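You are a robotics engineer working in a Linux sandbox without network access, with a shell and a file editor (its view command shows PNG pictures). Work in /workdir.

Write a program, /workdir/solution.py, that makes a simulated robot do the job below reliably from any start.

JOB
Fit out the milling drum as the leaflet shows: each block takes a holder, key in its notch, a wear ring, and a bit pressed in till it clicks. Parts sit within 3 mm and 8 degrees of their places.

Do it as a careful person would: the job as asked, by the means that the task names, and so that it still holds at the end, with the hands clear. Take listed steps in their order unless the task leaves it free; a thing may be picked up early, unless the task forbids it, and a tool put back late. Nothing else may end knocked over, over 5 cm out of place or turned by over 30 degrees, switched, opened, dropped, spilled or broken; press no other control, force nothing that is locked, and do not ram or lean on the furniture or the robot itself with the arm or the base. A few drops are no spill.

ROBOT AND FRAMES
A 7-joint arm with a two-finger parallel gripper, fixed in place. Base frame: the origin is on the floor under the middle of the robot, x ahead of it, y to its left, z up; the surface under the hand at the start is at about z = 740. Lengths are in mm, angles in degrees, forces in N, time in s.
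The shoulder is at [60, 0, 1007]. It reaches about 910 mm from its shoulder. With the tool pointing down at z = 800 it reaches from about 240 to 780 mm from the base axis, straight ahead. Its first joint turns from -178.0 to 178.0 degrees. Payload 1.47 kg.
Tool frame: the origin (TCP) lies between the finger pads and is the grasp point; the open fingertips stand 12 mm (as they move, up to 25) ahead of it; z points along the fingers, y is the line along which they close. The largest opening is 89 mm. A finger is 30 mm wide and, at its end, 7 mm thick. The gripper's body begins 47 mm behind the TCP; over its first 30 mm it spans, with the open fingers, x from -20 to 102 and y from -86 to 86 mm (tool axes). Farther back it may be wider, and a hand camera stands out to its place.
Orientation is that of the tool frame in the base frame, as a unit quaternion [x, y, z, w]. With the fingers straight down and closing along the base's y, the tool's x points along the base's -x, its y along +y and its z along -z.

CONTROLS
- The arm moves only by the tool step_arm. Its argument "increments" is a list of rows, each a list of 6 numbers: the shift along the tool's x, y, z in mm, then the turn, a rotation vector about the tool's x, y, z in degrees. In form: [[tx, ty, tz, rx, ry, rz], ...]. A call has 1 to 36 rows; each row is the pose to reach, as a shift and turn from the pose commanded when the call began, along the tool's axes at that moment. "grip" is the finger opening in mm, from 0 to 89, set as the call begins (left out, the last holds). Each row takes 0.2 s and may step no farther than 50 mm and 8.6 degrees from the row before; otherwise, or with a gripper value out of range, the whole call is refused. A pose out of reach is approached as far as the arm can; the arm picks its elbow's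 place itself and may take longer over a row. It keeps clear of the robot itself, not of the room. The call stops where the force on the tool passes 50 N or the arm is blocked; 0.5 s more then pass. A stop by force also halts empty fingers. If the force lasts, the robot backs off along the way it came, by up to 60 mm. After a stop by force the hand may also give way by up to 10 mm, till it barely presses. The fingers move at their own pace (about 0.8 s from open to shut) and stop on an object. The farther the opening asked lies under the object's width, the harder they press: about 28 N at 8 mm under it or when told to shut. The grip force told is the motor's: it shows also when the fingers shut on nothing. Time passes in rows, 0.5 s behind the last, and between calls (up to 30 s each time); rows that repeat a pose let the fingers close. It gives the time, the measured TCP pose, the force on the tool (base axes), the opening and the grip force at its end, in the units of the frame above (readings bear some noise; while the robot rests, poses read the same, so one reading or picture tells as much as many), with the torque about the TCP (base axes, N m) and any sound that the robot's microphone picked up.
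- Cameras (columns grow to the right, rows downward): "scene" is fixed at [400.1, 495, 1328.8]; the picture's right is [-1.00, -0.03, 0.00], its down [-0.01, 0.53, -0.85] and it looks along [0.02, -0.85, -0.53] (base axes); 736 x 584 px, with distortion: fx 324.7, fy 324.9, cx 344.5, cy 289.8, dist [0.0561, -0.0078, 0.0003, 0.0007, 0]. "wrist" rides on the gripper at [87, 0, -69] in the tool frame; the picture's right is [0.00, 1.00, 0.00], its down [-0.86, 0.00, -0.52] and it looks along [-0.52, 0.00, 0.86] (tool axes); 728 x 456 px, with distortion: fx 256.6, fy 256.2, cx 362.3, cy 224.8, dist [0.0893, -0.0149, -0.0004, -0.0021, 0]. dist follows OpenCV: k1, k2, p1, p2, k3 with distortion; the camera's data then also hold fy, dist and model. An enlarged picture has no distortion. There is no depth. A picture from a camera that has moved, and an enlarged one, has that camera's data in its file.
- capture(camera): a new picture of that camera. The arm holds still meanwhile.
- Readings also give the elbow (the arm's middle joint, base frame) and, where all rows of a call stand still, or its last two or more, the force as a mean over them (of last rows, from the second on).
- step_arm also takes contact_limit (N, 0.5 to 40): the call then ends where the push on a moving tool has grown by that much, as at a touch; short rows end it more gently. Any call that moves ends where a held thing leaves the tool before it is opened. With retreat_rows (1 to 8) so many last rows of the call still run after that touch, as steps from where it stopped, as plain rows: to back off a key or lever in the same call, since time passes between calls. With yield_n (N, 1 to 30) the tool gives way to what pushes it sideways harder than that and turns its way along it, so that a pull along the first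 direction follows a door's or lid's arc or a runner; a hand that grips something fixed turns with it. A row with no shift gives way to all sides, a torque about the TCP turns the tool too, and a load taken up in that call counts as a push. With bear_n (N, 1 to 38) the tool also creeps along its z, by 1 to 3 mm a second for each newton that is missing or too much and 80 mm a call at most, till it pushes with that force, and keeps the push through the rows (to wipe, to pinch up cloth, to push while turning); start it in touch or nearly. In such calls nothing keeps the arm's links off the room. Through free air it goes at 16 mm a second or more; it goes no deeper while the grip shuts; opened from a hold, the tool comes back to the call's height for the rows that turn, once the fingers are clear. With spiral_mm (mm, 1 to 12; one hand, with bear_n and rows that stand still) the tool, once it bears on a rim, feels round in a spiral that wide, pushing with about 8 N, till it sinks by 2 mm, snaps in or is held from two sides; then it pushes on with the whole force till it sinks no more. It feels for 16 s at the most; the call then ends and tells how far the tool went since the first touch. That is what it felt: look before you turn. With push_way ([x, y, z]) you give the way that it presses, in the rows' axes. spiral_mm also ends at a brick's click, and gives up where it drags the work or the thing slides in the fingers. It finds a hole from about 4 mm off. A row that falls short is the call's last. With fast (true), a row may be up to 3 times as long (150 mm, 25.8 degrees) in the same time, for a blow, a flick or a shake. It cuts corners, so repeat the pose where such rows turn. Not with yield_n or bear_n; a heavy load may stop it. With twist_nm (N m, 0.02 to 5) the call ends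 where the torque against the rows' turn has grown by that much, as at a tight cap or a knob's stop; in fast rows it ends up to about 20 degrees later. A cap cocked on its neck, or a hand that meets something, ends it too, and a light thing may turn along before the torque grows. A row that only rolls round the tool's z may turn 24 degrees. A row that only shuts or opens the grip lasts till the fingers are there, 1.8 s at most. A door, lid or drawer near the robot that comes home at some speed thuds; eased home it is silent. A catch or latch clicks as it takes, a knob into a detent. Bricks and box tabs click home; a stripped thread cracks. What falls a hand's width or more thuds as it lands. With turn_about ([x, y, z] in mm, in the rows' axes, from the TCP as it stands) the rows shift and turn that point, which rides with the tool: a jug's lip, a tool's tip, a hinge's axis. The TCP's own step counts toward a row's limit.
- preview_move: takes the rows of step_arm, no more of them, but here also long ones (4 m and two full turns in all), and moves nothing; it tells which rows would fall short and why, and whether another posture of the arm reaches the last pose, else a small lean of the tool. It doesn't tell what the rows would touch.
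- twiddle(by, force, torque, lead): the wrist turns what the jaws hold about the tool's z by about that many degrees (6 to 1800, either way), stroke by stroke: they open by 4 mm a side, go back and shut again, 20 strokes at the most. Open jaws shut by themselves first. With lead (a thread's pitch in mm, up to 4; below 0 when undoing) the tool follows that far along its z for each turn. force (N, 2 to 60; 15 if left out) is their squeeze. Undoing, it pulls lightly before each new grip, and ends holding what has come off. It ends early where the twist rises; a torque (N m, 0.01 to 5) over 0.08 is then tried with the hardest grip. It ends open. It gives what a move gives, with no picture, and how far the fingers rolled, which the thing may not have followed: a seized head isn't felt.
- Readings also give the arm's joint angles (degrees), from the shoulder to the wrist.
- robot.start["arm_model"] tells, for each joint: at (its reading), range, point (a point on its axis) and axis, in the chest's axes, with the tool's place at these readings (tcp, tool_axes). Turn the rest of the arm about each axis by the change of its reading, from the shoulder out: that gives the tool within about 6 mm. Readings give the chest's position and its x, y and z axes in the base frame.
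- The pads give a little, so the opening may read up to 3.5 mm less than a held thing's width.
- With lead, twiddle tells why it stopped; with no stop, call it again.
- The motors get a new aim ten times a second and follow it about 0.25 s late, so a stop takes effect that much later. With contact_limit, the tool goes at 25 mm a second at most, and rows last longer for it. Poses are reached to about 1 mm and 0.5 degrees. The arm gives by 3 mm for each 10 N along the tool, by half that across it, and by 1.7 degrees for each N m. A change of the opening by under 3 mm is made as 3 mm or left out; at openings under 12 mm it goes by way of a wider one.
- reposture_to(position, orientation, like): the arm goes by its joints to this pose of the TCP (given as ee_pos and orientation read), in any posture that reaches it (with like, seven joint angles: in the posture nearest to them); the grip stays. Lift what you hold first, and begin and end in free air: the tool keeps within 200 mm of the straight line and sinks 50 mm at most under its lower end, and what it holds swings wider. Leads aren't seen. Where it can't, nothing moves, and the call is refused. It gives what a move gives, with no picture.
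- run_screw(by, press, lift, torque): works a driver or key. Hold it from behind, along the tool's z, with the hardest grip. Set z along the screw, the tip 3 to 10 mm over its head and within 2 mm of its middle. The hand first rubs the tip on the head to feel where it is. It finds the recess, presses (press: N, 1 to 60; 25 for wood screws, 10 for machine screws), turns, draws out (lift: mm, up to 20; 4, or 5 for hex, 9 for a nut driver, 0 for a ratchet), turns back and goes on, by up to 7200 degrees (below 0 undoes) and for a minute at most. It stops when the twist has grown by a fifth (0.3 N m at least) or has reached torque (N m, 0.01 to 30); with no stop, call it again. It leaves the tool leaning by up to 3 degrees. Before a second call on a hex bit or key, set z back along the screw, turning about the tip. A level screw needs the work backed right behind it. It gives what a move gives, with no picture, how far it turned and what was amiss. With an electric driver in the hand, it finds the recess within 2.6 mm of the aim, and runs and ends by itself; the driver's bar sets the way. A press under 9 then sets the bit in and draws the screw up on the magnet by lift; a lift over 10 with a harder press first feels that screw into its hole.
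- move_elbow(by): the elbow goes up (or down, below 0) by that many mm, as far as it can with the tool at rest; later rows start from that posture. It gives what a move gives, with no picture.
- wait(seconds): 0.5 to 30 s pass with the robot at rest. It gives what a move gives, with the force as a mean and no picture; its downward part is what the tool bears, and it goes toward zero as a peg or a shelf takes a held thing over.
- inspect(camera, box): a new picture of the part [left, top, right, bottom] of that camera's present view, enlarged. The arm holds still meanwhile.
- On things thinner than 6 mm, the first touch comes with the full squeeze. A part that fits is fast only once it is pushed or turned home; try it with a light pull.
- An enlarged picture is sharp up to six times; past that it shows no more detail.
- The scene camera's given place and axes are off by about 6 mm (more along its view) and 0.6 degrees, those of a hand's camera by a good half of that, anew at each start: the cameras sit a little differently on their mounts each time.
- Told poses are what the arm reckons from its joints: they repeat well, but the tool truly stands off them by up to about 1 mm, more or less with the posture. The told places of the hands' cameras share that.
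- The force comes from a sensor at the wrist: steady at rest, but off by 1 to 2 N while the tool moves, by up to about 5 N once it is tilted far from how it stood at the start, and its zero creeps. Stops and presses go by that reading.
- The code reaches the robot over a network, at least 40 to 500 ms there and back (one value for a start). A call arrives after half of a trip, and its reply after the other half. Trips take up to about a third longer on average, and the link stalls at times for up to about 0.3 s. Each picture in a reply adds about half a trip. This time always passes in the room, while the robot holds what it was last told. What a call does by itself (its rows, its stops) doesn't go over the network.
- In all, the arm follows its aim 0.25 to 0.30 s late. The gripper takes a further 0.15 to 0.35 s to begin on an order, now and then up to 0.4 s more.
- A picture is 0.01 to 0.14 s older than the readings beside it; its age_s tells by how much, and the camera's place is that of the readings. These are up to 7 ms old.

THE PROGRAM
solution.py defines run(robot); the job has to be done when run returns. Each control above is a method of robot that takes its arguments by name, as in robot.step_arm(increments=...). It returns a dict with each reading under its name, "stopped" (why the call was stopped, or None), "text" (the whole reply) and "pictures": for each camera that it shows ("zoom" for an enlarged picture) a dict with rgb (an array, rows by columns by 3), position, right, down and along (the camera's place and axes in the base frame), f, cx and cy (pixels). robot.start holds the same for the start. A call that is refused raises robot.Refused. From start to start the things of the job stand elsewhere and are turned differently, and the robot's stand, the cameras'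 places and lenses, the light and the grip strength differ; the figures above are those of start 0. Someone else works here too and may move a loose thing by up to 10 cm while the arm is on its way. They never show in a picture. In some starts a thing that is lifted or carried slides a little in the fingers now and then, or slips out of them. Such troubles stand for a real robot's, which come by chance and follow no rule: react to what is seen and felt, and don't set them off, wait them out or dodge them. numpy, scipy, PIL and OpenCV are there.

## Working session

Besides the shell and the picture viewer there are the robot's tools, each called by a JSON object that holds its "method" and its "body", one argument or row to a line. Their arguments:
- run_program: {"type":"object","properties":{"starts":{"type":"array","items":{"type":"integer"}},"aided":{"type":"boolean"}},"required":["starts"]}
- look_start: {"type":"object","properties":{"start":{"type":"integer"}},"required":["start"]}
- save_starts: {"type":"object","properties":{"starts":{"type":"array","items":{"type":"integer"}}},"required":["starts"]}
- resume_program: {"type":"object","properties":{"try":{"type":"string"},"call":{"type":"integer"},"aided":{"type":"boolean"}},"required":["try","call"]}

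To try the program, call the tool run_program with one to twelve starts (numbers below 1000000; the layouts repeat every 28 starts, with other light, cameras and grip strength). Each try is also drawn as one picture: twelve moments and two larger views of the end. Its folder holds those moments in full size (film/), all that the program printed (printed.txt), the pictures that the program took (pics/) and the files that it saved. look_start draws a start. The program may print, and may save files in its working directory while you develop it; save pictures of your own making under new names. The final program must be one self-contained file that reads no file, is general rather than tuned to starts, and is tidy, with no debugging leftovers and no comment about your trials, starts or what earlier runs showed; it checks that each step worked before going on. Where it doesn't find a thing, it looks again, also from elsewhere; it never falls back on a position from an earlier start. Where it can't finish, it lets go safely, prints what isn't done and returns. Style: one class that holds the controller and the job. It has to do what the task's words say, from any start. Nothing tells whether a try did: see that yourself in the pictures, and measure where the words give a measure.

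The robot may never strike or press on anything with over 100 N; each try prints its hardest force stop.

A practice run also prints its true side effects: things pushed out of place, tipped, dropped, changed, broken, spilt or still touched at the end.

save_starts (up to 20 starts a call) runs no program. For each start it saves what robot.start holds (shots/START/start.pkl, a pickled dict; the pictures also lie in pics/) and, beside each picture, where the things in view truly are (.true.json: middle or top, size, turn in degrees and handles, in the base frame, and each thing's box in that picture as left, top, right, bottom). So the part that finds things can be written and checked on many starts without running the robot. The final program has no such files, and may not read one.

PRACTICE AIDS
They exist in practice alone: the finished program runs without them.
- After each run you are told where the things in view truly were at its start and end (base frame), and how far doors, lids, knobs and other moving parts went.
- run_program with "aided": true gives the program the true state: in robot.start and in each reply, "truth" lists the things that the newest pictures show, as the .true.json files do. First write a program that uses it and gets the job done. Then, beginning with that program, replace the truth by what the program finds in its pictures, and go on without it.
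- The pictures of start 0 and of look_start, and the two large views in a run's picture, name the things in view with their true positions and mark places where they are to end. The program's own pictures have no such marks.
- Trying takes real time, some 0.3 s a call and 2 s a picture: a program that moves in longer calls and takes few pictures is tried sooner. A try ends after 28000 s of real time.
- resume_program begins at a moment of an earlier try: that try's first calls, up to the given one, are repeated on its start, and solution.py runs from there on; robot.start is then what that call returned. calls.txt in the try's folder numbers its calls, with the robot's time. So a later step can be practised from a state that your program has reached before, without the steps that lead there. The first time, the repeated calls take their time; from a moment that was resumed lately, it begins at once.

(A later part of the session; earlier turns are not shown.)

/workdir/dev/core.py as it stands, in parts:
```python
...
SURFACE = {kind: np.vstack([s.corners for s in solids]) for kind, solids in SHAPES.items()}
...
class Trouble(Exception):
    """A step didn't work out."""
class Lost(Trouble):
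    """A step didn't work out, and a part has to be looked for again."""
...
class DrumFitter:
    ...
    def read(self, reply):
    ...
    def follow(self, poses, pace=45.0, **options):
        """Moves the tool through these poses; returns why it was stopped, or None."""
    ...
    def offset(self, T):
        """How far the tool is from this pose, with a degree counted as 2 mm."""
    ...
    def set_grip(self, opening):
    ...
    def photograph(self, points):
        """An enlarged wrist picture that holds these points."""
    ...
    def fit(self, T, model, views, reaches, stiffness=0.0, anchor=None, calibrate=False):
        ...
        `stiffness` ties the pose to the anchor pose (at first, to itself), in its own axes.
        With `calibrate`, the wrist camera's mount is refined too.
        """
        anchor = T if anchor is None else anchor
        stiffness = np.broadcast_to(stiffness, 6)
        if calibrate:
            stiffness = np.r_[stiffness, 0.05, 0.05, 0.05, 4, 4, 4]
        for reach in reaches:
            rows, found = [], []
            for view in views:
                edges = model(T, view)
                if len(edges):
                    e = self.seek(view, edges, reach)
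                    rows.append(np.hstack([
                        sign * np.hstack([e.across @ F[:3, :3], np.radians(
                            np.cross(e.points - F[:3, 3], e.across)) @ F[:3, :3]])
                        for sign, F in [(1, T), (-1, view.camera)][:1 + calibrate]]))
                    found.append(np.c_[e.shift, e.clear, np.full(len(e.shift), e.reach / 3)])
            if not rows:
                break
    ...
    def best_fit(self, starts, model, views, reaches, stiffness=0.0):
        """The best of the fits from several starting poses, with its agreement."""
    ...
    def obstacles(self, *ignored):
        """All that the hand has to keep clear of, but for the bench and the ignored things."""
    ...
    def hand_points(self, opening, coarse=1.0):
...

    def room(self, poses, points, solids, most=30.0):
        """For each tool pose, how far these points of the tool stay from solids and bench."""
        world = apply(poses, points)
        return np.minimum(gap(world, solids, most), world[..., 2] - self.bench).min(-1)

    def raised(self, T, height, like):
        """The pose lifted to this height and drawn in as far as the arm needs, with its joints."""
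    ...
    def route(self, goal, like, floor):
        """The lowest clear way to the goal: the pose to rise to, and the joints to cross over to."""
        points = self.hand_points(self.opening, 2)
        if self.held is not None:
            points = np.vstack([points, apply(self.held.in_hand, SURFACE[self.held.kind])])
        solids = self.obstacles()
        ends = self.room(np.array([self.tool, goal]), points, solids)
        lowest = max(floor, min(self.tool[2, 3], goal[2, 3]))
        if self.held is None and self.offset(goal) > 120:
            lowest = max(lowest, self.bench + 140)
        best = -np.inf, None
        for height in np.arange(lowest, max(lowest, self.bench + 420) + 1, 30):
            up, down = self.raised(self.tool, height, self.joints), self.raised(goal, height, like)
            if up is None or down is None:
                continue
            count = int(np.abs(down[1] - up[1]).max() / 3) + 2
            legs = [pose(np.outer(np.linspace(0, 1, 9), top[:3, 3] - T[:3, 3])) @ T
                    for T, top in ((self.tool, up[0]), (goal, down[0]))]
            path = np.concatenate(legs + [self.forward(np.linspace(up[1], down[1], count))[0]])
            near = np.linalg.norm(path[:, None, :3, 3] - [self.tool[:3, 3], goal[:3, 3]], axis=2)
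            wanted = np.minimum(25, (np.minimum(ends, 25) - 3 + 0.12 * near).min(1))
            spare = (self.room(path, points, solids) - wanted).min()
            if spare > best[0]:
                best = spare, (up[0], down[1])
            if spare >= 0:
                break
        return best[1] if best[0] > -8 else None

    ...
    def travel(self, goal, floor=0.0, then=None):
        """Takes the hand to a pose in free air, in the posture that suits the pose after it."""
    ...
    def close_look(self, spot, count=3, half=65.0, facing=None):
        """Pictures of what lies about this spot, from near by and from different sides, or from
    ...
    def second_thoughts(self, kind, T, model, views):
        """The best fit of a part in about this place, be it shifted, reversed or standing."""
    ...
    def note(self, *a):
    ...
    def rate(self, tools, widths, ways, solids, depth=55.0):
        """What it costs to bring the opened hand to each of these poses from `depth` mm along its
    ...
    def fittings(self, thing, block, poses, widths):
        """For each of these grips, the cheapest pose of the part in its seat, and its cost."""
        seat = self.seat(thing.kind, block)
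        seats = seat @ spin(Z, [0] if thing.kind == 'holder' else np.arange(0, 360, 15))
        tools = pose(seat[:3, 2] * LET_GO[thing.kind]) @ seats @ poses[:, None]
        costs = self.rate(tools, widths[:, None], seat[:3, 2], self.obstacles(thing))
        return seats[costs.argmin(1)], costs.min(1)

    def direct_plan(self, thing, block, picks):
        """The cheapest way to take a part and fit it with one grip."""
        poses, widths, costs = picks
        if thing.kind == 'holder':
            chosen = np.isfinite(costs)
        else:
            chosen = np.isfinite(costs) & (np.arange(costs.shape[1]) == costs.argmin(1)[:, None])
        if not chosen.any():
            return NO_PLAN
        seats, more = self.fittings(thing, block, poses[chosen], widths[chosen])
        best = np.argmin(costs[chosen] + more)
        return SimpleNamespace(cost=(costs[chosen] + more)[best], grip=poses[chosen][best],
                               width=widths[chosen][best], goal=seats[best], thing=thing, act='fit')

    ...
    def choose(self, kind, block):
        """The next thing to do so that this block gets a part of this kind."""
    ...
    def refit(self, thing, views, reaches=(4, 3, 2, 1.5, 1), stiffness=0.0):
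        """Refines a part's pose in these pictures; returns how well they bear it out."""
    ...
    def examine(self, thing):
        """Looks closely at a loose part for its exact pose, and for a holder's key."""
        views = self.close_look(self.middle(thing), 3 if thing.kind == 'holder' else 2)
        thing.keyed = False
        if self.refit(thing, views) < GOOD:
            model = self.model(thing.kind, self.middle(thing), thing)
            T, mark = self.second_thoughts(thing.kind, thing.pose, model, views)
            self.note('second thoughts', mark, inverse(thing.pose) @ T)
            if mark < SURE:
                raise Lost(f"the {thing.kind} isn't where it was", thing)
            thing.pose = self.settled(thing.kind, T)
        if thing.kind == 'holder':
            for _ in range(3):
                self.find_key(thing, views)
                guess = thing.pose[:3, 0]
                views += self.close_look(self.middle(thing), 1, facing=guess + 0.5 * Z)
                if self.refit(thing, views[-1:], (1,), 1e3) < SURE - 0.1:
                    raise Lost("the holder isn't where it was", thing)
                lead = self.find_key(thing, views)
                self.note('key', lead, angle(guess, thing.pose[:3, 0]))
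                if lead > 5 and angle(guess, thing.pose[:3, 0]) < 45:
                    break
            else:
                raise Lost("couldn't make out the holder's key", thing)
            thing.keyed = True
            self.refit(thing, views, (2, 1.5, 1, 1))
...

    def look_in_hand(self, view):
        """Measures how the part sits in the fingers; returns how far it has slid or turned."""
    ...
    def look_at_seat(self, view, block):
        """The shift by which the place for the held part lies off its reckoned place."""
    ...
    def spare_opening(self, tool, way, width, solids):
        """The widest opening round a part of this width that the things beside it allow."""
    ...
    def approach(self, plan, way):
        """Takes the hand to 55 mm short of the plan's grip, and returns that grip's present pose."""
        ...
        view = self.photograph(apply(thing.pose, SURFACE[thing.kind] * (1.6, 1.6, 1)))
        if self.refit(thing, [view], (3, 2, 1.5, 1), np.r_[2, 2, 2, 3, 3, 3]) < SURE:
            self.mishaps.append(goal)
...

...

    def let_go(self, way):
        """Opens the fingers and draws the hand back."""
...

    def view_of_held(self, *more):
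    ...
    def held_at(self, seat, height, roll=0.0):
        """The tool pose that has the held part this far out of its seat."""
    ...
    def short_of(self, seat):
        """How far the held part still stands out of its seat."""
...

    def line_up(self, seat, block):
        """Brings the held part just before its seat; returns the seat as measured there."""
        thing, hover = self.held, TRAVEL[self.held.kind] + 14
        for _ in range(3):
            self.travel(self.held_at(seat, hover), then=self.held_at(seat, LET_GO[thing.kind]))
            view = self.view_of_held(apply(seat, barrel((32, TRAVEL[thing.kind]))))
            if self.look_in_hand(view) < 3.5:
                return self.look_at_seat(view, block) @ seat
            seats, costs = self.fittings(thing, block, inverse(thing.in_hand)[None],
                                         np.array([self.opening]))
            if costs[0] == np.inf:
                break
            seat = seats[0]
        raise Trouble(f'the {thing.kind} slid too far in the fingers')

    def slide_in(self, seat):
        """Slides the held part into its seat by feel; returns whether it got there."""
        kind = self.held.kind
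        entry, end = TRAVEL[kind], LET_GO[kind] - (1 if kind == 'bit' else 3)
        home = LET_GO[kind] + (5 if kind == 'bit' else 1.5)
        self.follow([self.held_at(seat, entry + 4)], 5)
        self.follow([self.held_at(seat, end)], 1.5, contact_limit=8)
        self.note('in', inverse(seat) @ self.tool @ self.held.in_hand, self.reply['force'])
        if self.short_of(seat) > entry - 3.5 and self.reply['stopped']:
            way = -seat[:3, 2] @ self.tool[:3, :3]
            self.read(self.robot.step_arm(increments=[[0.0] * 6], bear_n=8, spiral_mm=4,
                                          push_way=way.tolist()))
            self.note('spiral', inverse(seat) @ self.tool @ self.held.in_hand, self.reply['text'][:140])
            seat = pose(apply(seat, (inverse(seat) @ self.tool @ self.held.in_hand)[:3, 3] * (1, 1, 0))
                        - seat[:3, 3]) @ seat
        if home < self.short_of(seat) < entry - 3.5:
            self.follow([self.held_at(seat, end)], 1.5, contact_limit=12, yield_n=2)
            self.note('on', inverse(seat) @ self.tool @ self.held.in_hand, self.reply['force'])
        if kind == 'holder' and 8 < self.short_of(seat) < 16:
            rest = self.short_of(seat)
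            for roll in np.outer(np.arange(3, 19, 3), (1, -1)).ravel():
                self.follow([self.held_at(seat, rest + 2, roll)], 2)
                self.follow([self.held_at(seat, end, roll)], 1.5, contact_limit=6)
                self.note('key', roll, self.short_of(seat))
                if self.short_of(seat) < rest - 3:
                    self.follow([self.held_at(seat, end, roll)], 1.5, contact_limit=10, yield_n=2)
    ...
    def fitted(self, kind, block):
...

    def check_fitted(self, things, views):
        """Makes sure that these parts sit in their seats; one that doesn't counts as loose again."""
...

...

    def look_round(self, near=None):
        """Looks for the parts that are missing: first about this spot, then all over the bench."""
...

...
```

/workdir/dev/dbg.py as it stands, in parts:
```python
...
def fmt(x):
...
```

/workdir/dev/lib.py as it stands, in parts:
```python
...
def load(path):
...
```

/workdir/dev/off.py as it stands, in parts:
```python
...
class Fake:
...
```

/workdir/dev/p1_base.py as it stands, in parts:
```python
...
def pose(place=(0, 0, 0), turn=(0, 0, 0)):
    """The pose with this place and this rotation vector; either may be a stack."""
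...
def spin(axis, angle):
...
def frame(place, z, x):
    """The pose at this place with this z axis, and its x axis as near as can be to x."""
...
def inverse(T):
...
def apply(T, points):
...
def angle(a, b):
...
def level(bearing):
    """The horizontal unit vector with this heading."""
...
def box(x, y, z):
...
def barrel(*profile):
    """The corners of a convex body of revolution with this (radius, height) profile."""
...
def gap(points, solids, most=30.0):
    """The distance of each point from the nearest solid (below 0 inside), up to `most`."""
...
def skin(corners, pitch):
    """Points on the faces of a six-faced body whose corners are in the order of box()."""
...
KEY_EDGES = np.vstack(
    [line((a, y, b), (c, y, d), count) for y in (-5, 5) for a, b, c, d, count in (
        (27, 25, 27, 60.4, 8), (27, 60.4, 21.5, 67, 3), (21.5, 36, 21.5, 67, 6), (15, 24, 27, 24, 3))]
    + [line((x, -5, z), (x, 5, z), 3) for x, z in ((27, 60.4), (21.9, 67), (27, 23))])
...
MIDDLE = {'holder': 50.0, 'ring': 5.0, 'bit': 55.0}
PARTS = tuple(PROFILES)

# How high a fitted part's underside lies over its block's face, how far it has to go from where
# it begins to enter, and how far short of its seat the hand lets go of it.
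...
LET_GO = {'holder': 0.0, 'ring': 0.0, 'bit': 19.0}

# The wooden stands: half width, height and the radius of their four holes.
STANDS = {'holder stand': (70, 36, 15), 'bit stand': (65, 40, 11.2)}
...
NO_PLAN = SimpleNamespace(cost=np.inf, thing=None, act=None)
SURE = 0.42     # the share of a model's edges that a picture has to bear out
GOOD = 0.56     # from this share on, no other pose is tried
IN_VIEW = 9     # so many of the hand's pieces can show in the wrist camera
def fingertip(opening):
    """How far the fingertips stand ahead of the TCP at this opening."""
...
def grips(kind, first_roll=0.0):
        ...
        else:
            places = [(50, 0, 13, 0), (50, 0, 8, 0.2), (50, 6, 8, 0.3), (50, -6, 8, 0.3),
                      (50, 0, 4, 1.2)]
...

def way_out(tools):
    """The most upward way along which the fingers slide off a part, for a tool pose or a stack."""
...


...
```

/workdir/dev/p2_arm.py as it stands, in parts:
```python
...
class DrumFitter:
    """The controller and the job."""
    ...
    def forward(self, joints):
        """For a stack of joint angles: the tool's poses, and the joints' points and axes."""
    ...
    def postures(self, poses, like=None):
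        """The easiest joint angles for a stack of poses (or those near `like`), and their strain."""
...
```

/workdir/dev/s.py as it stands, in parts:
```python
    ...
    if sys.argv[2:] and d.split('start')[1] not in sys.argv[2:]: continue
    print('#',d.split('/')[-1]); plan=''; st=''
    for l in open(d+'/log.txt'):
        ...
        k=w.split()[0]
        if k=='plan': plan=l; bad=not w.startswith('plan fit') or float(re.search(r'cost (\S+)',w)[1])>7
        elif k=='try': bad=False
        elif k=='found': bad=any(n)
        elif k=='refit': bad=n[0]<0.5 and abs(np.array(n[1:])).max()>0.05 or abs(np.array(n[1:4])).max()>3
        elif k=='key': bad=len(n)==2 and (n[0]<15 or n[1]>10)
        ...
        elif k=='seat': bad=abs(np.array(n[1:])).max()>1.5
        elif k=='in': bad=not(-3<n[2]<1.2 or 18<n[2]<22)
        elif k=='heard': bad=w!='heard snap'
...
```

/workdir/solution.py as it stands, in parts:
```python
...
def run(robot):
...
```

View /workdir/view/a.png

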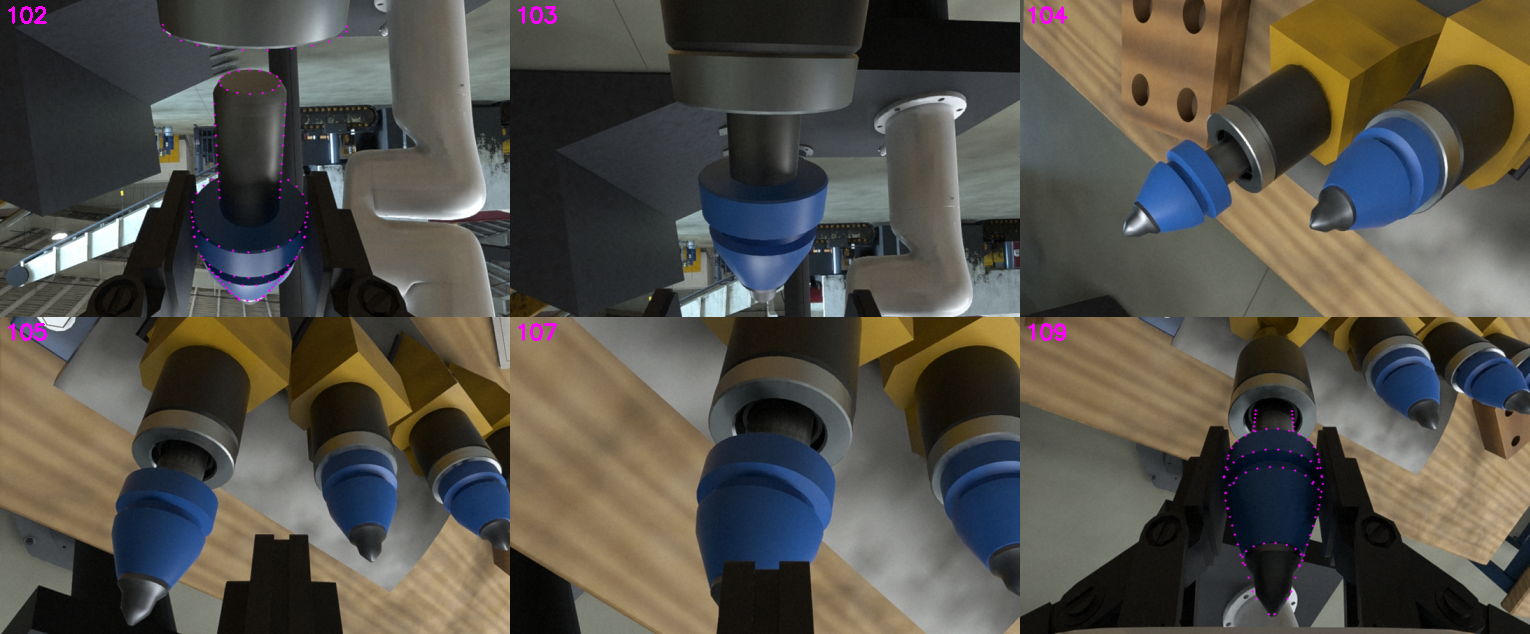

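```bash
cd /workdir/dev; python3 s.py 021 9 20; python3 vv.py 021_start27 3 0.7 23 24 26 47 57 83
```

```text
# 021_start9
   ( 108 [108 v33] plan fit holder at [654. 49. 740.] tilt 0 cost 0.6 pitch 15 w44 goal [559. -291. 840.] 0.9 )
[121 v35] in hand 0.73 [3.3 -0.2 -19.5][-0.5 -10.5 -0. ]
[125 v36] in [-2.2 -0.1 9.4][0.2 0.5 -0.3] [0.8, -0.6, -3.9]
[126 v36] on [-2.2 -0.2 9.3][-0.1 0.3 -0.3] [-0.4, -0.4, -2.1]
[128 v36] key 3 8.26
[130 v36] key -3 10.10
[132 v36] key 6 0.24
   ( 200 [200 v50] plan fit ring at [380. -262. 740.] tilt 1 cost 1.0 pitch 0 w44 goal [476. -434. 889.] 1.0 )
[203 v51] refit ring 0.38 [0.2 -0.2 -0.2][-0. -0. -0.]
[203 v51] !!! the ring isn't where it was
   ( 245 [245 v62] plan fit ring at [130. -606. 741.] tilt 1 cost 0.5 pitch 0 w44 goal [505. -350. 900.] 0.9 )
[257 v64] in hand 0.77 [1. -0.3 -6.6][0. 0.6 0. ]
   ( 274 [274 v68] plan fit ring at [380. -262. 740.] tilt 1 cost 4.2 pitch 0 w44 goal [534. -266. 908.] 0.9 )
[277 v69] refit ring 0.37 [0.2 -0.2 -0.2][-0. -0. 0.]
[277 v69] !!! the ring isn't where it was
[322 v80] plan shove ring at [493. -515. 740.] tilt 0 cost 2.6 pitch -36 [-8. -44. 0.]
[329 v81] shoved [-9. -50. -0.] [-3.0, 1.0, 0.2] None
[474 v107] plan shove bit at [361. -495. 759.] tilt 89 cost 1.7 pitch 89 [-18. 17. 0.]
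[479 v108] refit bit 0.39 [-0.1 -0. 0.1][0. 0. -0.]
[479 v108] !!! the bit isn't where it was
[499 v114] plan shove bit at [361. -494. 759.] tilt 89 cost 1.8 pitch 89 [-18. 17. 0.]
[504 v115] shoved [-22. 20. -0.] [0.6, -0.5, -0.3] None
   ( 515 [515 v117] plan fit bit at [344. -479. 759.] tilt 89 cost 1.5 pitch 75 w38 goal [575. -194. 883.] 0.8 )
[527 v119] in hand 0.79 [3.6 -0.2 0.2][0. -0.3 -0. ]
# 021_start20
   ( 45 [45 v20] plan fit holder at [629. 207. 739.] tilt 0 cost 0.4 pitch 0 w44 goal [564. -69. 813.] 1.0 )
[56] heard thud
[56] STOP the held thing left the tool; the commanded pose is now the measured one
[56 v21] !!! the holder slipped out of the fingers
[79 v29] key 11.80 0.00
   ( 79 [79 v29] plan fit holder at [349. 166. 740.] tilt 0 cost 1.3 pitch 15 w44 goal [564. -69. 813.] 1.0 )
[92 v31] in hand 0.58 [0.4 0. -0.3][0.1 0. -0. ]
   ( 130 [112 v36] plan fit holder at [619. 284. 740.] tilt 0 cost 0.7 pitch 15 w44 goal [533. 11. 828.] 0.9 )
[148 v43] key 10.98 0.00
   ( 249 [249 v64] plan fit ring at [490. -452. 740.] tilt 1 cost 1.4 pitch 8 w44 goal [504. 11. 899.] 0.9 )
[262 v66] in hand 0.75 [0.9 0.7 -0.4][0. -3.1 -0. ]
[298 v74] plan shift bit at [476. -196. 749.] tilt 76 cost 6.0 pitch 90 w38 goal [452. -575. 758.] 0.0
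   ( 323 [323 v78] plan fit ring at [395. -180. 740.] tilt 1 cost 2.8 pitch 30 w44 goal [425. 170. 910.] 0.8 )
[337 v80] in hand 0.76 [0.3 0.7 -4.7][0. 1.4 0. ]
   ( 365 [365 v88] plan fit bit at [702. -231. 740.] tilt 0 cost 0.8 pitch 0 w38 goal [552. -69. 855.] 1.0 )
[381 v90] in [-0.4 0.5 40.3][-0.1 -0. 0. ] [-0.7, 0.5, -1.8]
[382 v90] on [-0.5 0.3 40.2][-0.1 0.1 -0.1] [-0.9, 0.8, -1.7]
[387 v91] in [-0.1 0.3 40.1][-0. -0. -0.1] [-0.3, 0.8, -1.9]
[388 v91] on [-0.3 1.5 39.9][-0. -0. -0.1] [-0.6, 0.8, -1.5]
[393 v92] in [-0.1 -0. 40.4][0. 0. 0.1] [-0.4, 0.4, -1.9]
[394 v92] on [-0.8 1. 40.1][-0.1 0.1 0.1] [-0.5, 0.3, -1.7]
[395 v92] !!! the bit wouldn't go into its seat
[400 v92] lowered [0.3 0.1 -67.6][-0.1 0. -0.5] stopped in row 3: the force on the tool changed by as much a
[407 v94] refit bit 0.06 [0.2 -0.4 -0.1][-1.1 -1.4 0. ]
[407 v94] second thoughts 0.11 [-4. 10.2 1.6][5.2 3.5 37.3]
[407 v94] !!! the bit isn't where it was
   ( 424 [424 v100] plan fit bit at [596. -315. 739.] tilt 0 cost 0.8 pitch 0 w38 goal [552. -69. 855.] 1.0 )
[435 v102] in hand 0.81 [-1.4 -0.2 1.5][0.2 -3.9 -0. ]
[439 v103] in [-0.3 0.6 40.7][0.3 0.3 0. ] [0.2, 0.4, -2.4]
[440] STOP stopped in row 1: it sank and bears again, or is held from two sides; the commanded pose is now the measured o
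[440 v103] spiral [-0.1 0.1 20.9][-0.1 0.3 0.1] t: 789.6
ee_pos: [527.3, -68.6, 936.3]
orientation: [0.911,
[446 v104] press 17.60 [''] [-0.9, 0.1, 1.9]
[447 v104] press 17.24 ['', ''] [-4.4, 0.5, 4.6]
   ( 539 [523 v116] plan fit bit at [454. -575. 756.] tilt 87 cost 1.3 pitch 75 w38 goal [444. 170. 882.] 0.8 )
[544 v119] press 14.28 [''] [-0.3, 0.4, 0.9]
[556 v121] check bit 3 0.42 [1.8 0.3 -0.1] 0.54
```

View /workdir/view/a.png

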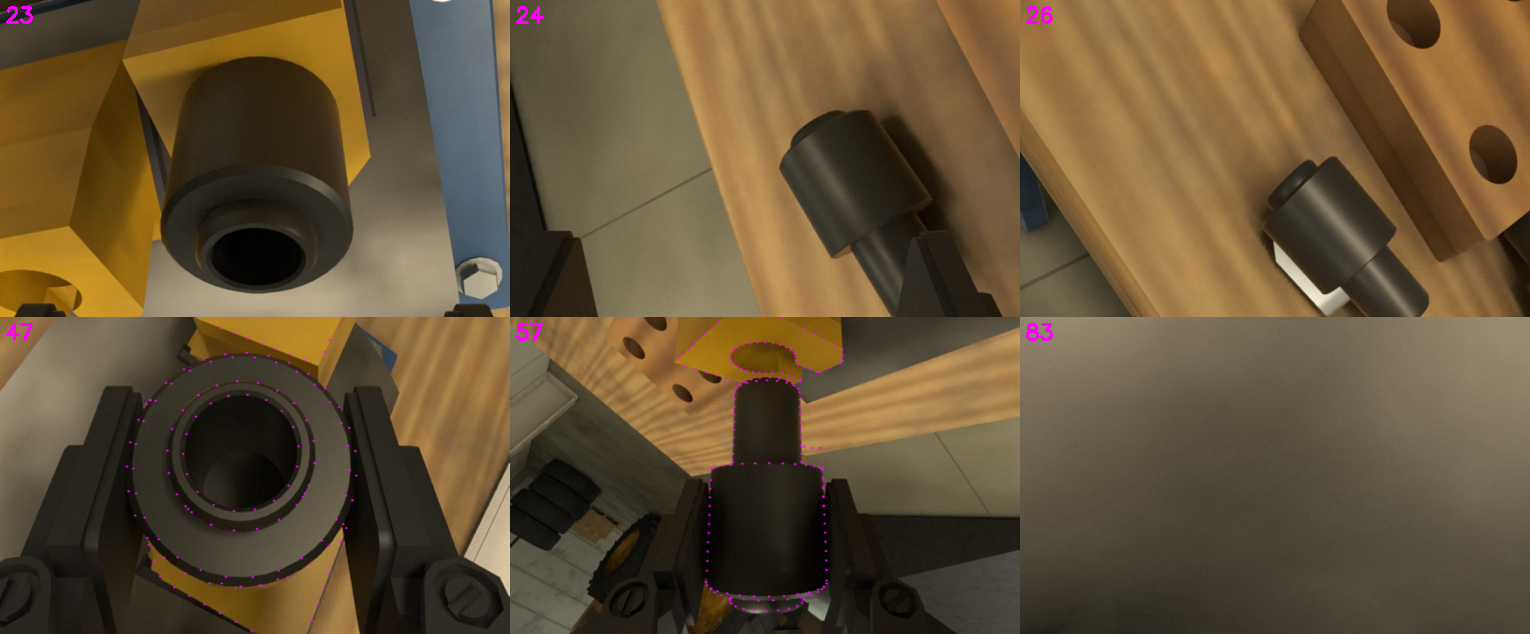

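```bash
cd /workdir/dev; cat >> off.py <<'E'
def state(run,call):
    n=int(run.split('start')[1]); J=DrumFitter(Fake(n)); J.__dict__.update(pickle.load(open(f'/workdir/runs/{run}/state{call:03d}.pkl','rb'))); return J
E
cat > t16.py <<'E'
from off import *
from dbg import fmt
J=state('021_start27',374); p=J.choose('ring',3); print(fmt(p)); t=p.thing
J.tool=pose(30*Z)@t.pose@p.grip; J.joints=np.array([28,-20,-3,167,-27,39,-133.]); J.joints=J.postures(J.tool[None],J.joints)[0][0]; J.opening=37.5
t.in_hand=inverse(p.grip); J.held=t; goal=pose(30*Z)@p.goal@p.grip; like=J.postures((p.goal@p.grip)[None])[0][0]; print(J.joints,like)
pts=np.vstack([J.hand_points(J.opening,2),apply(t.in_hand,SURFACE['bit'])]); S=J.obstacles(); print(J.room(np.array([J.tool,goal]),pts,S))
for h in np.arange(820,1160,30):
    up,dn=J.raised(J.tool,h,J.joints),J.raised(goal,h,like)
    if up is None or dn is None: print(h,up is None,dn is None); continue
    path=J.forward(np.linspace(up[1],dn[1],30))[0]; r=J.room(path,pts,S); print(h,(up[0]-J.tool)[:3,3].round(),r.min().round(),r.argmin(),path[:,2,3].min().round(),up[1].round(),dn[1].round())
E
python3 t16.py
```

```text
shift bit at [261.  73. 757.] tilt 86 cost 7.8 pitch 90 w38 goal [ 402. -516.  759.] 0.0
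[  28.91  -20.29   -3.08  167.4   -27.01   38.59 -132.62] [-56.44  33.41  -0.   104.25  -0.    42.35   0.01]
[ 7.87 30.  ]
820 [ 0.  0. 14.] -7.0 6 820.0 [  30.  -23.   -3.  167.  -25.   42. -134.] [-56.  29.  -0. 103.  -0.  48.   0.]
850 [ 0.  0. 44.] 1.0 2 850.0 [  30.  -29.   -3.  165.  -22.   50. -137.] [-56.  26.  -0. 102.  -0.  52.   0.]
880 [ 0.  0. 74.] 24.0 0 880.0 [  31.  -34.   -2.  163.  -20.   56. -140.] [-56.  24.  -0. 100.  -0.  56.   0.]
910 [  0.   0. 104.] 30.0 0 910.0 [  31.  -37.   -2.  159.  -18.   63. -142.] [-56.  22.  -0.  98.  -0.  60.   0.]
940 [  0.   0. 134.] 30.0 0 940.0 [  31.  -40.   -1.  156.  -17.   69. -143.] [-56.  20.   0.  95.  -0.  65.   0.]
970 [  0.   0. 164.] 30.0 0 970.0 [  31.  -41.   -1.  152.  -16.   74. -145.] [-56.  19.   0.  92.  -0.  69.   0.]
1000 [  0.   0. 194.] 30.0 0 1000.0 [  32.  -42.   -1.  147.  -16.   79. -146.] [-56.  18.   0.  88.   0.  74.   0.]
1030 [  0.   0. 224.] 30.0 0 1030.0 [  32.  -42.   -0.  142.  -15.   84. -147.] [-56.  18.   0.  83.   0.  79.   0.]
1060 [  0.   0. 254.] 30.0 0 1060.0 [  32.  -41.   -0.  137.  -15.   88. -148.] [-56.  19.   0.  78.   0.  84.   0.]
1090 [  0.   0. 284.] 30.0 0 1090.0 [  32.  -40.    0.  132.  -15.   93. -149.] [-56.  20.  -0.  71.   0.  89.   0.]
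1120 [  0.   0. 314.] 30.0 0 1120.0 [  32.  -39.    0.  126.  -15.   97. -150.] [-56.  22.  -0.  63.   0.  95.   0.]
1150 [  0.   0. 344.] 30.0 0 1150.0 [  32.  -37.    0.  120.  -15.  101. -151.] [-56.  26.  -0.  52.   0. 102.   0.]
```

```bash
cd /workdir/dev; python3 - <<'E'
s=open('p1_base.py').read()
old=s[s.index("# How high a fitted part's underside"):s.index("# The wooden stands")]
s=s.replace(old,'''# How high a fitted part's underside lies over its block's face, and how far it has to go from
# where it begins to enter. A bit's retainer bites over the last stretch, and holds it there.
SEAT = {'holder': -35.0, 'ring': 42.0, 'bit': 8.0}
TRAVEL = {'holder': 35.0, 'ring': 6.0, 'bit': 40.0}
RETAINED = 20.0

''')
old=s[s.index("            places = [(50, 0, 13, 0)"):s.index("def way_out(")]
new='''            places = [(50, 0, 13, 0), (50, 0, 8, 0.2), (50, 0, 4, 0.7)] + [
                (50, sign * side, 8, 0.2) for sign in (1, -1) for side in (5, 9.5)]
            if 45 <= abs(pitch) <= 135:
                places += [(24, 0, 7, 2.0), (12, 0, 7, 2.5)]
        styles += [(pitch, *place) for place in places]
    pitch, height, side, reach, cost = np.array(styles).T[..., None]
    rolls = first_roll + np.arange(0, 360, 15)
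    centred = pose(height[..., None] * Z) @ spin(Z, rolls) @ spin(Y, 180 - pitch)
    widths = np.where(height < 44, 19.4, 38.0) if kind == 'bit' else np.full(height.shape, 44.0)
    bulge, across = np.zeros(centred.shape[:2]), level(rolls)[:, 1]
    if kind == 'holder':
        # The key may lie under a pad; unless it lies flat on it, the holder is apt to roll.
        x, y, z = np.moveaxis(apply(inverse(centred), KEY_EDGES[:, :3]), -1, 0)
        under = (np.abs(x + side[..., None]) < 16) & (z < reach[..., None] + 0.5)
        bulge = np.maximum(0, (np.abs(y) * under).max(-1) - 22)
        cost = cost + np.minimum(bulge, 1) * np.where(np.abs(across) > 0.99, 1, 4)
    shift = np.stack(np.broadcast_arrays(-side, -np.sign(across) * bulge / 2,
                                         reach - fingertip(widths + bulge)), -1)
    return centred @ pose(shift), widths + bulge, cost + np.abs(pitch) / 90 + 0 * bulge


def overhang(kind, grip):
    """How far short of its seat a part is when the pads of this grip come down on the ring."""
    if kind != 'bit':
        return np.zeros(grip.shape[:-2])
    pad = apply(grip, skin(box((-15.5, 15.5), (0, 0.1), fingertip(38) - np.array([40, 0])), 2))
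    over_ring = np.hypot(pad[..., 0], pad[..., 1]) < 13
    return np.maximum(0, 44.5 - np.where(over_ring, pad[..., 2], np.inf).min(-1))


'''
s=s.replace(old,new)
open('p1_base.py','w').write(s)

s=open('p6_plan.py').read()
old=s[s.index("        tools = pose(seat[:3, 2] * LET_GO"):s.index("    def direct_plan")]
s=s.replace(old,'''        short = overhang(thing.kind, poses)
        tools = pose(np.outer(short, seat[:3, 2]))[:, None] @ seats @ poses[:, None]
        costs = self.rate(tools, widths[:, None], seat[:3, 2], self.obstacles(thing))
        return seats[costs.argmin(1)], costs.min(1) + np.where(short < RETAINED, short / 6, np.inf)

''')
s=s.replace('''        found = []
        if thing.kind != 'bit':
            found += [(pose(spot, Z * bearing), 0.0) for bearing in bearings]
''','''        found = [(pose(spot, Z * bearing), 6.0 * (thing.kind == 'bit')) for bearing in bearings]
''')
open('p6_plan.py','w').write(s)

s=open('p7_hand.py').read()
old=s[s.index("        if self.refit(thing, [view], (3, 2, 1.5, 1), np.r_[2, 2, 2, 3, 3, 3]) < SURE:"):s.index("    def let_go(")]
new='''        in_view = len(self.model(thing.kind, self.middle(thing), thing)(thing.pose, view)) > 25
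        if in_view and self.refit(thing, [view], (3, 2, 1.5, 1), np.r_[2, 2, 2, 3, 3, 3]) < FAINT:
            self.mishaps.append(goal)
            raise Lost(f"the {thing.kind} isn't where it was", thing)
        return thing.pose @ plan.grip

    def take(self, plan):
        """Grips a part and lifts it a little."""
        thing = plan.thing
        goal = thing.pose @ plan.grip
        way = way_out(goal)
        opening = self.spare_opening(goal, way, plan.width, self.obstacles(thing))
        self.set_grip(opening)
        goal = self.approach(plan, way)
        self.follow([pose(40 * way) @ goal, goal], 5, contact_limit=4)
        self.note('down', inverse(goal) @ self.tool, self.reply['stopped'])
        arrived, thing.examined = self.offset(goal) < 2.5, False
        if arrived:
            self.set_grip(0)
            self.note('grip', self.opening, plan.width, self.reply['force'])
        if not arrived or not (-1.6 if thing.keyed else -4) < self.opening - plan.width < 1.5:
            self.mishaps.append(goal)
            self.set_grip(opening)
            self.follow([pose(55 * way) @ goal], 8)
            raise Trouble(f"the fingers didn't get a true hold of the {thing.kind}")
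        thing.in_hand = inverse(self.tool) @ thing.pose
        thing.in_hand[1, 3] += (inverse(plan.grip) - thing.in_hand)[1] @ (0, 0, MIDDLE[thing.kind], 1)
        thing.width, self.held = self.opening, thing
        self.follow([pose(self.lift()) @ self.tool], 6)
        self.note('lift', self.opening, self.reply['force'], self.reply['stopped'])

    def lift(self):
        """The shift that frees the held part: up, along a bore, or aslant from under a ledge."""
        T, solids = self.tool @ self.held.in_hand, self.obstacles()
        if T[2, 2] > 0.7 and gap(T[None, :3, 3], solids)[0] < -3:
            return 50 * T[:3, 2]
        ways = np.vstack([Z] + [Z + level(np.arange(0, 360, 45)) * slant for slant in (0.4, 0.8)])
        path = pose(np.multiply.outer([15, 30, 45, 60, 75], ways)) @ self.tool
        room = self.room(path, self.moving_points(), solids, 8).min(0)
        room[np.isinf(self.postures(path[-1], self.joints)[1])] -= 20
        return 30 * Z if room[0] > 0 else 75 * ways[room.argmax()]

'''
s=s.replace(old,new)
old=s[s.index("    def line_up("):]
new='''    def line_up(self, seat, block):
        """Brings the held part just before its seat; returns the seat as measured there."""
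        thing, hover = self.held, TRAVEL[self.held.kind] + 16
        for _ in range(3):
            self.travel(self.held_at(seat, hover),
                        then=self.held_at(seat, overhang(thing.kind, inverse(thing.in_hand))))
            view = self.view_of_held(apply(seat, barrel((32, TRAVEL[thing.kind]))))
            slid = self.look_in_hand(view)
            if thing.keyed and abs(self.opening - thing.width) > 1.5:
                raise Trouble('the holder rolled in the fingers')
            if slid < 4.5:
                return self.look_at_seat(view, block) @ seat
            seats, costs = self.fittings(thing, block, inverse(thing.in_hand)[None],
                                         np.array([self.opening]))
            if costs[0] == np.inf:
                break
            seat = seats[0]
        raise Trouble(f'the {thing.kind} slid too far in the fingers')

    def slide_in(self, seat):
        """Slides the held part into its seat by feel; returns whether it is safe to let go of."""
        kind = self.held.kind
        entry, end = TRAVEL[kind], overhang(kind, inverse(self.held.in_hand)) - 3
        self.follow([self.held_at(seat, entry + 7)], 5)
        met = self.follow([self.held_at(seat, end)], 1.5, contact_limit=7)
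        self.note('in', inverse(seat) @ self.tool @ self.held.in_hand, self.reply['force'])
        if met and self.short_of(seat) > entry - 3.5:
            way = -seat[:3, 2] @ self.tool[:3, :3]
            self.read(self.robot.step_arm(increments=[[0.0] * 6], bear_n=8, spiral_mm=5,
                                          push_way=way.tolist()))
            self.note('spiral', inverse(seat) @ self.tool @ self.held.in_hand, self.reply['stopped'])
            seat = seat @ pose((inverse(seat) @ self.tool @ self.held.in_hand)[:3, 3] * (1, 1, 0))
            if self.short_of(seat) > entry - 3.5:
                return False
        if kind == 'bit':
            met = self.follow([self.held_at(seat, end - 4)], 1.2, contact_limit=26, yield_n=2) or met
            self.note('push', inverse(seat) @ self.tool @ self.held.in_hand, end + 3, self.reply['force'], self.clicked())
            return bool(met or self.clicked()) and self.short_of(seat) < RETAINED + 2
        if self.short_of(seat) > 1.5:
            self.follow([self.held_at(seat, end)], 1.5, contact_limit=12, yield_n=2)
            self.note('on', inverse(seat) @ self.tool @ self.held.in_hand, self.reply['force'])
        rest = self.short_of(seat)
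        if kind == 'holder' and 5 < rest < 16:
            # The key rests on the block's face: feel to both sides for the notch.
            for roll in np.outer(np.arange(3, 25, 3), (1, -1)).ravel():
                self.follow([self.held_at(seat, rest + 3, roll)], 2)
                self.follow([self.held_at(seat, end, roll)], 1.5, contact_limit=6)
                self.note('notch', roll, self.short_of(seat))
                if self.short_of(seat) < rest - 3:
                    self.follow([self.held_at(seat, end, roll)], 1.5, contact_limit=10, yield_n=2)
                    break
        return self.short_of(seat) < 2

    def clicked(self):
        return any(word in ' '.join(self.sounds) for word in ('snap', 'click'))

    def fit_held(self, plan, block):
        """Puts the held part into its seat and lets go of it."""
        thing, axis = self.held, plan.goal[:3, 2]
        try:
            for _ in range(3):
                seat = self.line_up(plan.goal, block)
                self.sounds.clear()
                if self.slide_in(seat):
                    break
                self.follow([pose(axis * (TRAVEL[thing.kind] + 16 - self.short_of(seat))) @ self.tool], 5)
            else:
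                raise Trouble(f"the {thing.kind} wouldn't go into its seat")
        except Lost:
            if np.linalg.norm((thing.pose - plan.goal)[:3, 3]) > 110:
                raise
            self.set_grip(50)
            self.follow([pose(axis * 55) @ self.tool], 10)
            thing.block, thing.home, self.sound_up_to = block, False, None
            return self.check_fitted([thing])
        self.let_go(axis)
        thing.block, thing.home = block, thing.kind != 'bit' or self.clicked()
        view = self.photograph(apply(thing.pose, SURFACE[thing.kind] * (1.5, 1.5, 1)))
        if self.refit(thing, [view], (3, 2, 1.5, 1), np.r_[1, 1, 2, 1, 1, 1]) < SURE:
            self.check_fitted([thing])
        elif thing.home:
            thing.pose = plan.goal

    def press(self, thing):
        """Pushes a bit home with the shut fingertips, till it clicks."""
        seat = self.seat('bit', thing.block)
        axis, tip = seat[:3, 2], apply(thing.pose, Z * 97)
        left = (tip - apply(seat, Z * 97)) @ axis
        # The tip sags towards the notch, so the fingertips' long side should run that way.
        rolls, leans = np.arange(0, 360, 30), np.array([0, -12, 12, -24, 24])[:, None]
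        tools = (frame(tip, axis, seat[:3, 0]) @ spin(Z, rolls) @ spin(Y, 180 + leans)
                 @ pose(-Z * fingertip(0)))
        costs = (self.rate(pose(-left * axis) @ tools, 0, axis, self.obstacles(thing), left + 25)
                 + np.abs(leans) / 8 + 2 * np.abs(level(rolls)[:, 1]))
        start = tools.reshape(-1, 4, 4)[costs.argmin()]
        goal = pose(-left * axis) @ start
        self.travel(pose(25 * axis) @ start, then=goal)
        self.set_grip(0)
        self.sounds.clear()
        for limit in (25, 40, 40):
            self.follow([pose(-15 * axis) @ goal], 1.8, contact_limit=limit, yield_n=1.5)
            short = (self.tool - goal)[:3, 3] @ axis
            self.note('press', short, self.sounds, self.reply['force'], inverse(goal) @ self.tool)
            if self.clicked() or short < -4:
                break
            self.follow([pose(8 * axis) @ self.tool], 4)
        self.follow([pose(25 * axis) @ start], 10)
        if self.clicked():
            thing.pose, thing.home = seat, True
        else:
            self.mishaps.append(goal)
            self.check_fitted([thing])
'''
s=s.replace(old,new)
open('p7_hand.py','w').write(s)

s=open('p4_move.py').read()
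s=s.replace('''        points = self.hand_points(self.opening, 2)
        if self.held is not None:
            points = np.vstack([points, apply(self.held.in_hand, SURFACE[self.held.kind])])
        solids = self.obstacles()
''','''        points, solids = self.moving_points(), self.obstacles()
''')
s=s.replace('''    def room(self, poses''','''    def moving_points(self):
        """Points on the hand and on what it holds, in the tool frame."""
        held = [] if self.held is None else [apply(self.held.in_hand, SURFACE[self.held.kind])]
        return np.vstack([self.hand_points(self.opening, 2)] + held)

    def room(self, poses''')
s=s.replace("        world = apply(poses, points)\n        return np.minimum(gap(world, solids, most)","        world = apply(poses, points)\n        return np.minimum(gap(world, solids, most)")
open('p4_move.py','w').write(s)

s=open('p1_base.py').read()
s=s.replace("SURE = 0.42     # the share of a model's edges that a picture has to bear out\n","FAINT = 0.3     # if a picture bears out a smaller share of a model's edges, the thing isn't there\nSURE = 0.42     # from this share on, a fit is believed\n")
open('p1_base.py','w').write(s)
s=open('p7_hand.py').read()
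s=s.replace("< SURE - 0.1:","< FAINT:")
open('p7_hand.py','w').write(s)

s=open('p8_job.py').read()
old=s[s.index("    def check_fitted("):s.index("    def look_round(")]
new='''    def check_fitted(self, things):
        """Looks closely at these parts to learn whether they sit in their seats."""
        seats = [self.seat(thing.kind, thing.block) for thing in things]
        middles = np.array([apply(seat, Z * MIDDLE[t.kind]) for t, seat in zip(things, seats)])
        views = self.close_look(middles.mean(0), 2, 35 + 30 * len(things))
        for thing, seat, middle in zip(things, seats, middles):
            model = self.model(thing.kind, middle, thing)
            starts = [thing.pose, *seat @ pose(np.outer(np.arange(0, TRAVEL[thing.kind], 4), Z))]
            T, mark = self.best_fit(starts, model, views, (3, 2.5, 2, 1.5, 1), [0.5, 0.5, 0.1, 1, 1, 1])
            if mark < GOOD and thing.kind == 'ring':
                T, mark = self.second_thoughts('ring', seat, model, views)
            x, y, z = (apply(T, Z * MIDDLE[thing.kind]) - middle) @ seat[:3, :3]
            tilt = angle(T[:3, 2], seat[:3, 2])
            self.note('check', thing.kind, thing.block, mark, np.round([x, y, z], 1), tilt)
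            if mark < FAINT:
                raise Lost(f"the {thing.kind} isn't in its seat", thing)
            thing.pose, thing.home = T, np.hypot(x, y) < 3.5 and z < 2.5 and tilt < 6
            if not thing.home:
                # A bit has to be pressed on: pulling at it would lift its holder out.
                thing.block = thing.block if thing.kind == 'bit' else None
                raise Trouble(f"the {thing.kind} doesn't sit right")

    def check_drum(self):
        """Looks over the topmost fitted part of each block, two blocks at a time."""
        for pair in ((3, 2), (1, 0)):
            stacks = [[self.fitted(kind, block) for kind in PARTS if self.fitted(kind, block)]
                      for block in pair]
            tops = [stack[-1] for stack in stacks if stack and stack[-1].home]
            if tops:
                self.check_fitted(tops)

'''
s=s.replace(old,new)
open('p8_job.py','w').write(s)
s=open('s.py').read()
s=s.replace("elif k=='in': bad=not(-3<n[2]<1.2 or 18<n[2]<22)","elif k=='in': bad=not(-3<n[2]<1.2 or 'bit' in plan0 and n[2]<22)\n        elif k=='push': bad='True' not in w")
s=s.replace("if k=='plan': plan=l;","if k=='plan': plan=plan0=l;").replace("plan=''; st=''","plan=plan0=''; st=''")
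s=s.replace("bad=n[0]<0.5 and abs(np.array(n[1:])).max()>0.05 or","bad=n[0]<0.45 or")
open('s.py','w').write(s)
E
./build.sh; grep -n "LET_GO\|misgrips" core.py; cat > t17.py <<'E'
from off import *
from dbg import fmt
for run,call,kind,b in (('021_start18',447,'bit',3),('021_start18',387,'bit',1),('021_start20',424,'bit',0),('021_start27',156,'holder',2),('021_start27',237,'holder',3),('020_start11',177,'holder',3),('020_start11',108,'holder',2)):
    J=state(run,call); J.mishaps=[]; t0=time.time(); p=J.choose(kind,b); print(fmt(p),overhang(kind,p.grip).round(1),inverse(p.grip)[:3,3].round(),round(time.time()-t0,1))
E
python3 t17.py
```

```text
fit bit at [ 297. -131.  759.] tilt 90 cost 3.9 pitch 90 w38 goal [445. 269. 883.] 0.8 0.5 [60.  0. 16.] 5.3
fit bit at [ 405. -428.  760.] tilt 90 cost 2.1 pitch 75 w38 goal [518. 109. 869.] 0.9 2.4 [58. -0. 29.] 3.4
fit bit at [ 596. -315.  739.] tilt 0 cost 1.3 pitch 0 w38 goal [552. -69. 855.] 1.0 0.0 [ 0. -0. 70.] 7.7
fit holder at [307. 407. 763.] tilt 90 cost 3.3 pitch 60 w44 goal [451. 190. 839.] 0.9 0.0 [57. -0. 50.] 1.3
fit holder at [ 519. -419.  762.] tilt 90 cost 2.9 pitch 60 w44 goal [418. 270. 847.] 0.8 0.0 [57.  0. 50.] 0.3
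fit holder at [407. 648. 762.] tilt 90 cost 6.9 pitch 45 w49 goal [418. 220. 848.] 0.8 0.0 [41. -3. 52.] 0.2
fit holder at [281. 208. 741.] tilt 0 cost 3.8 pitch 15 w44 goal [451. 140. 841.] 0.9 0.0 [ 9. -0. 71.] 4.4
```

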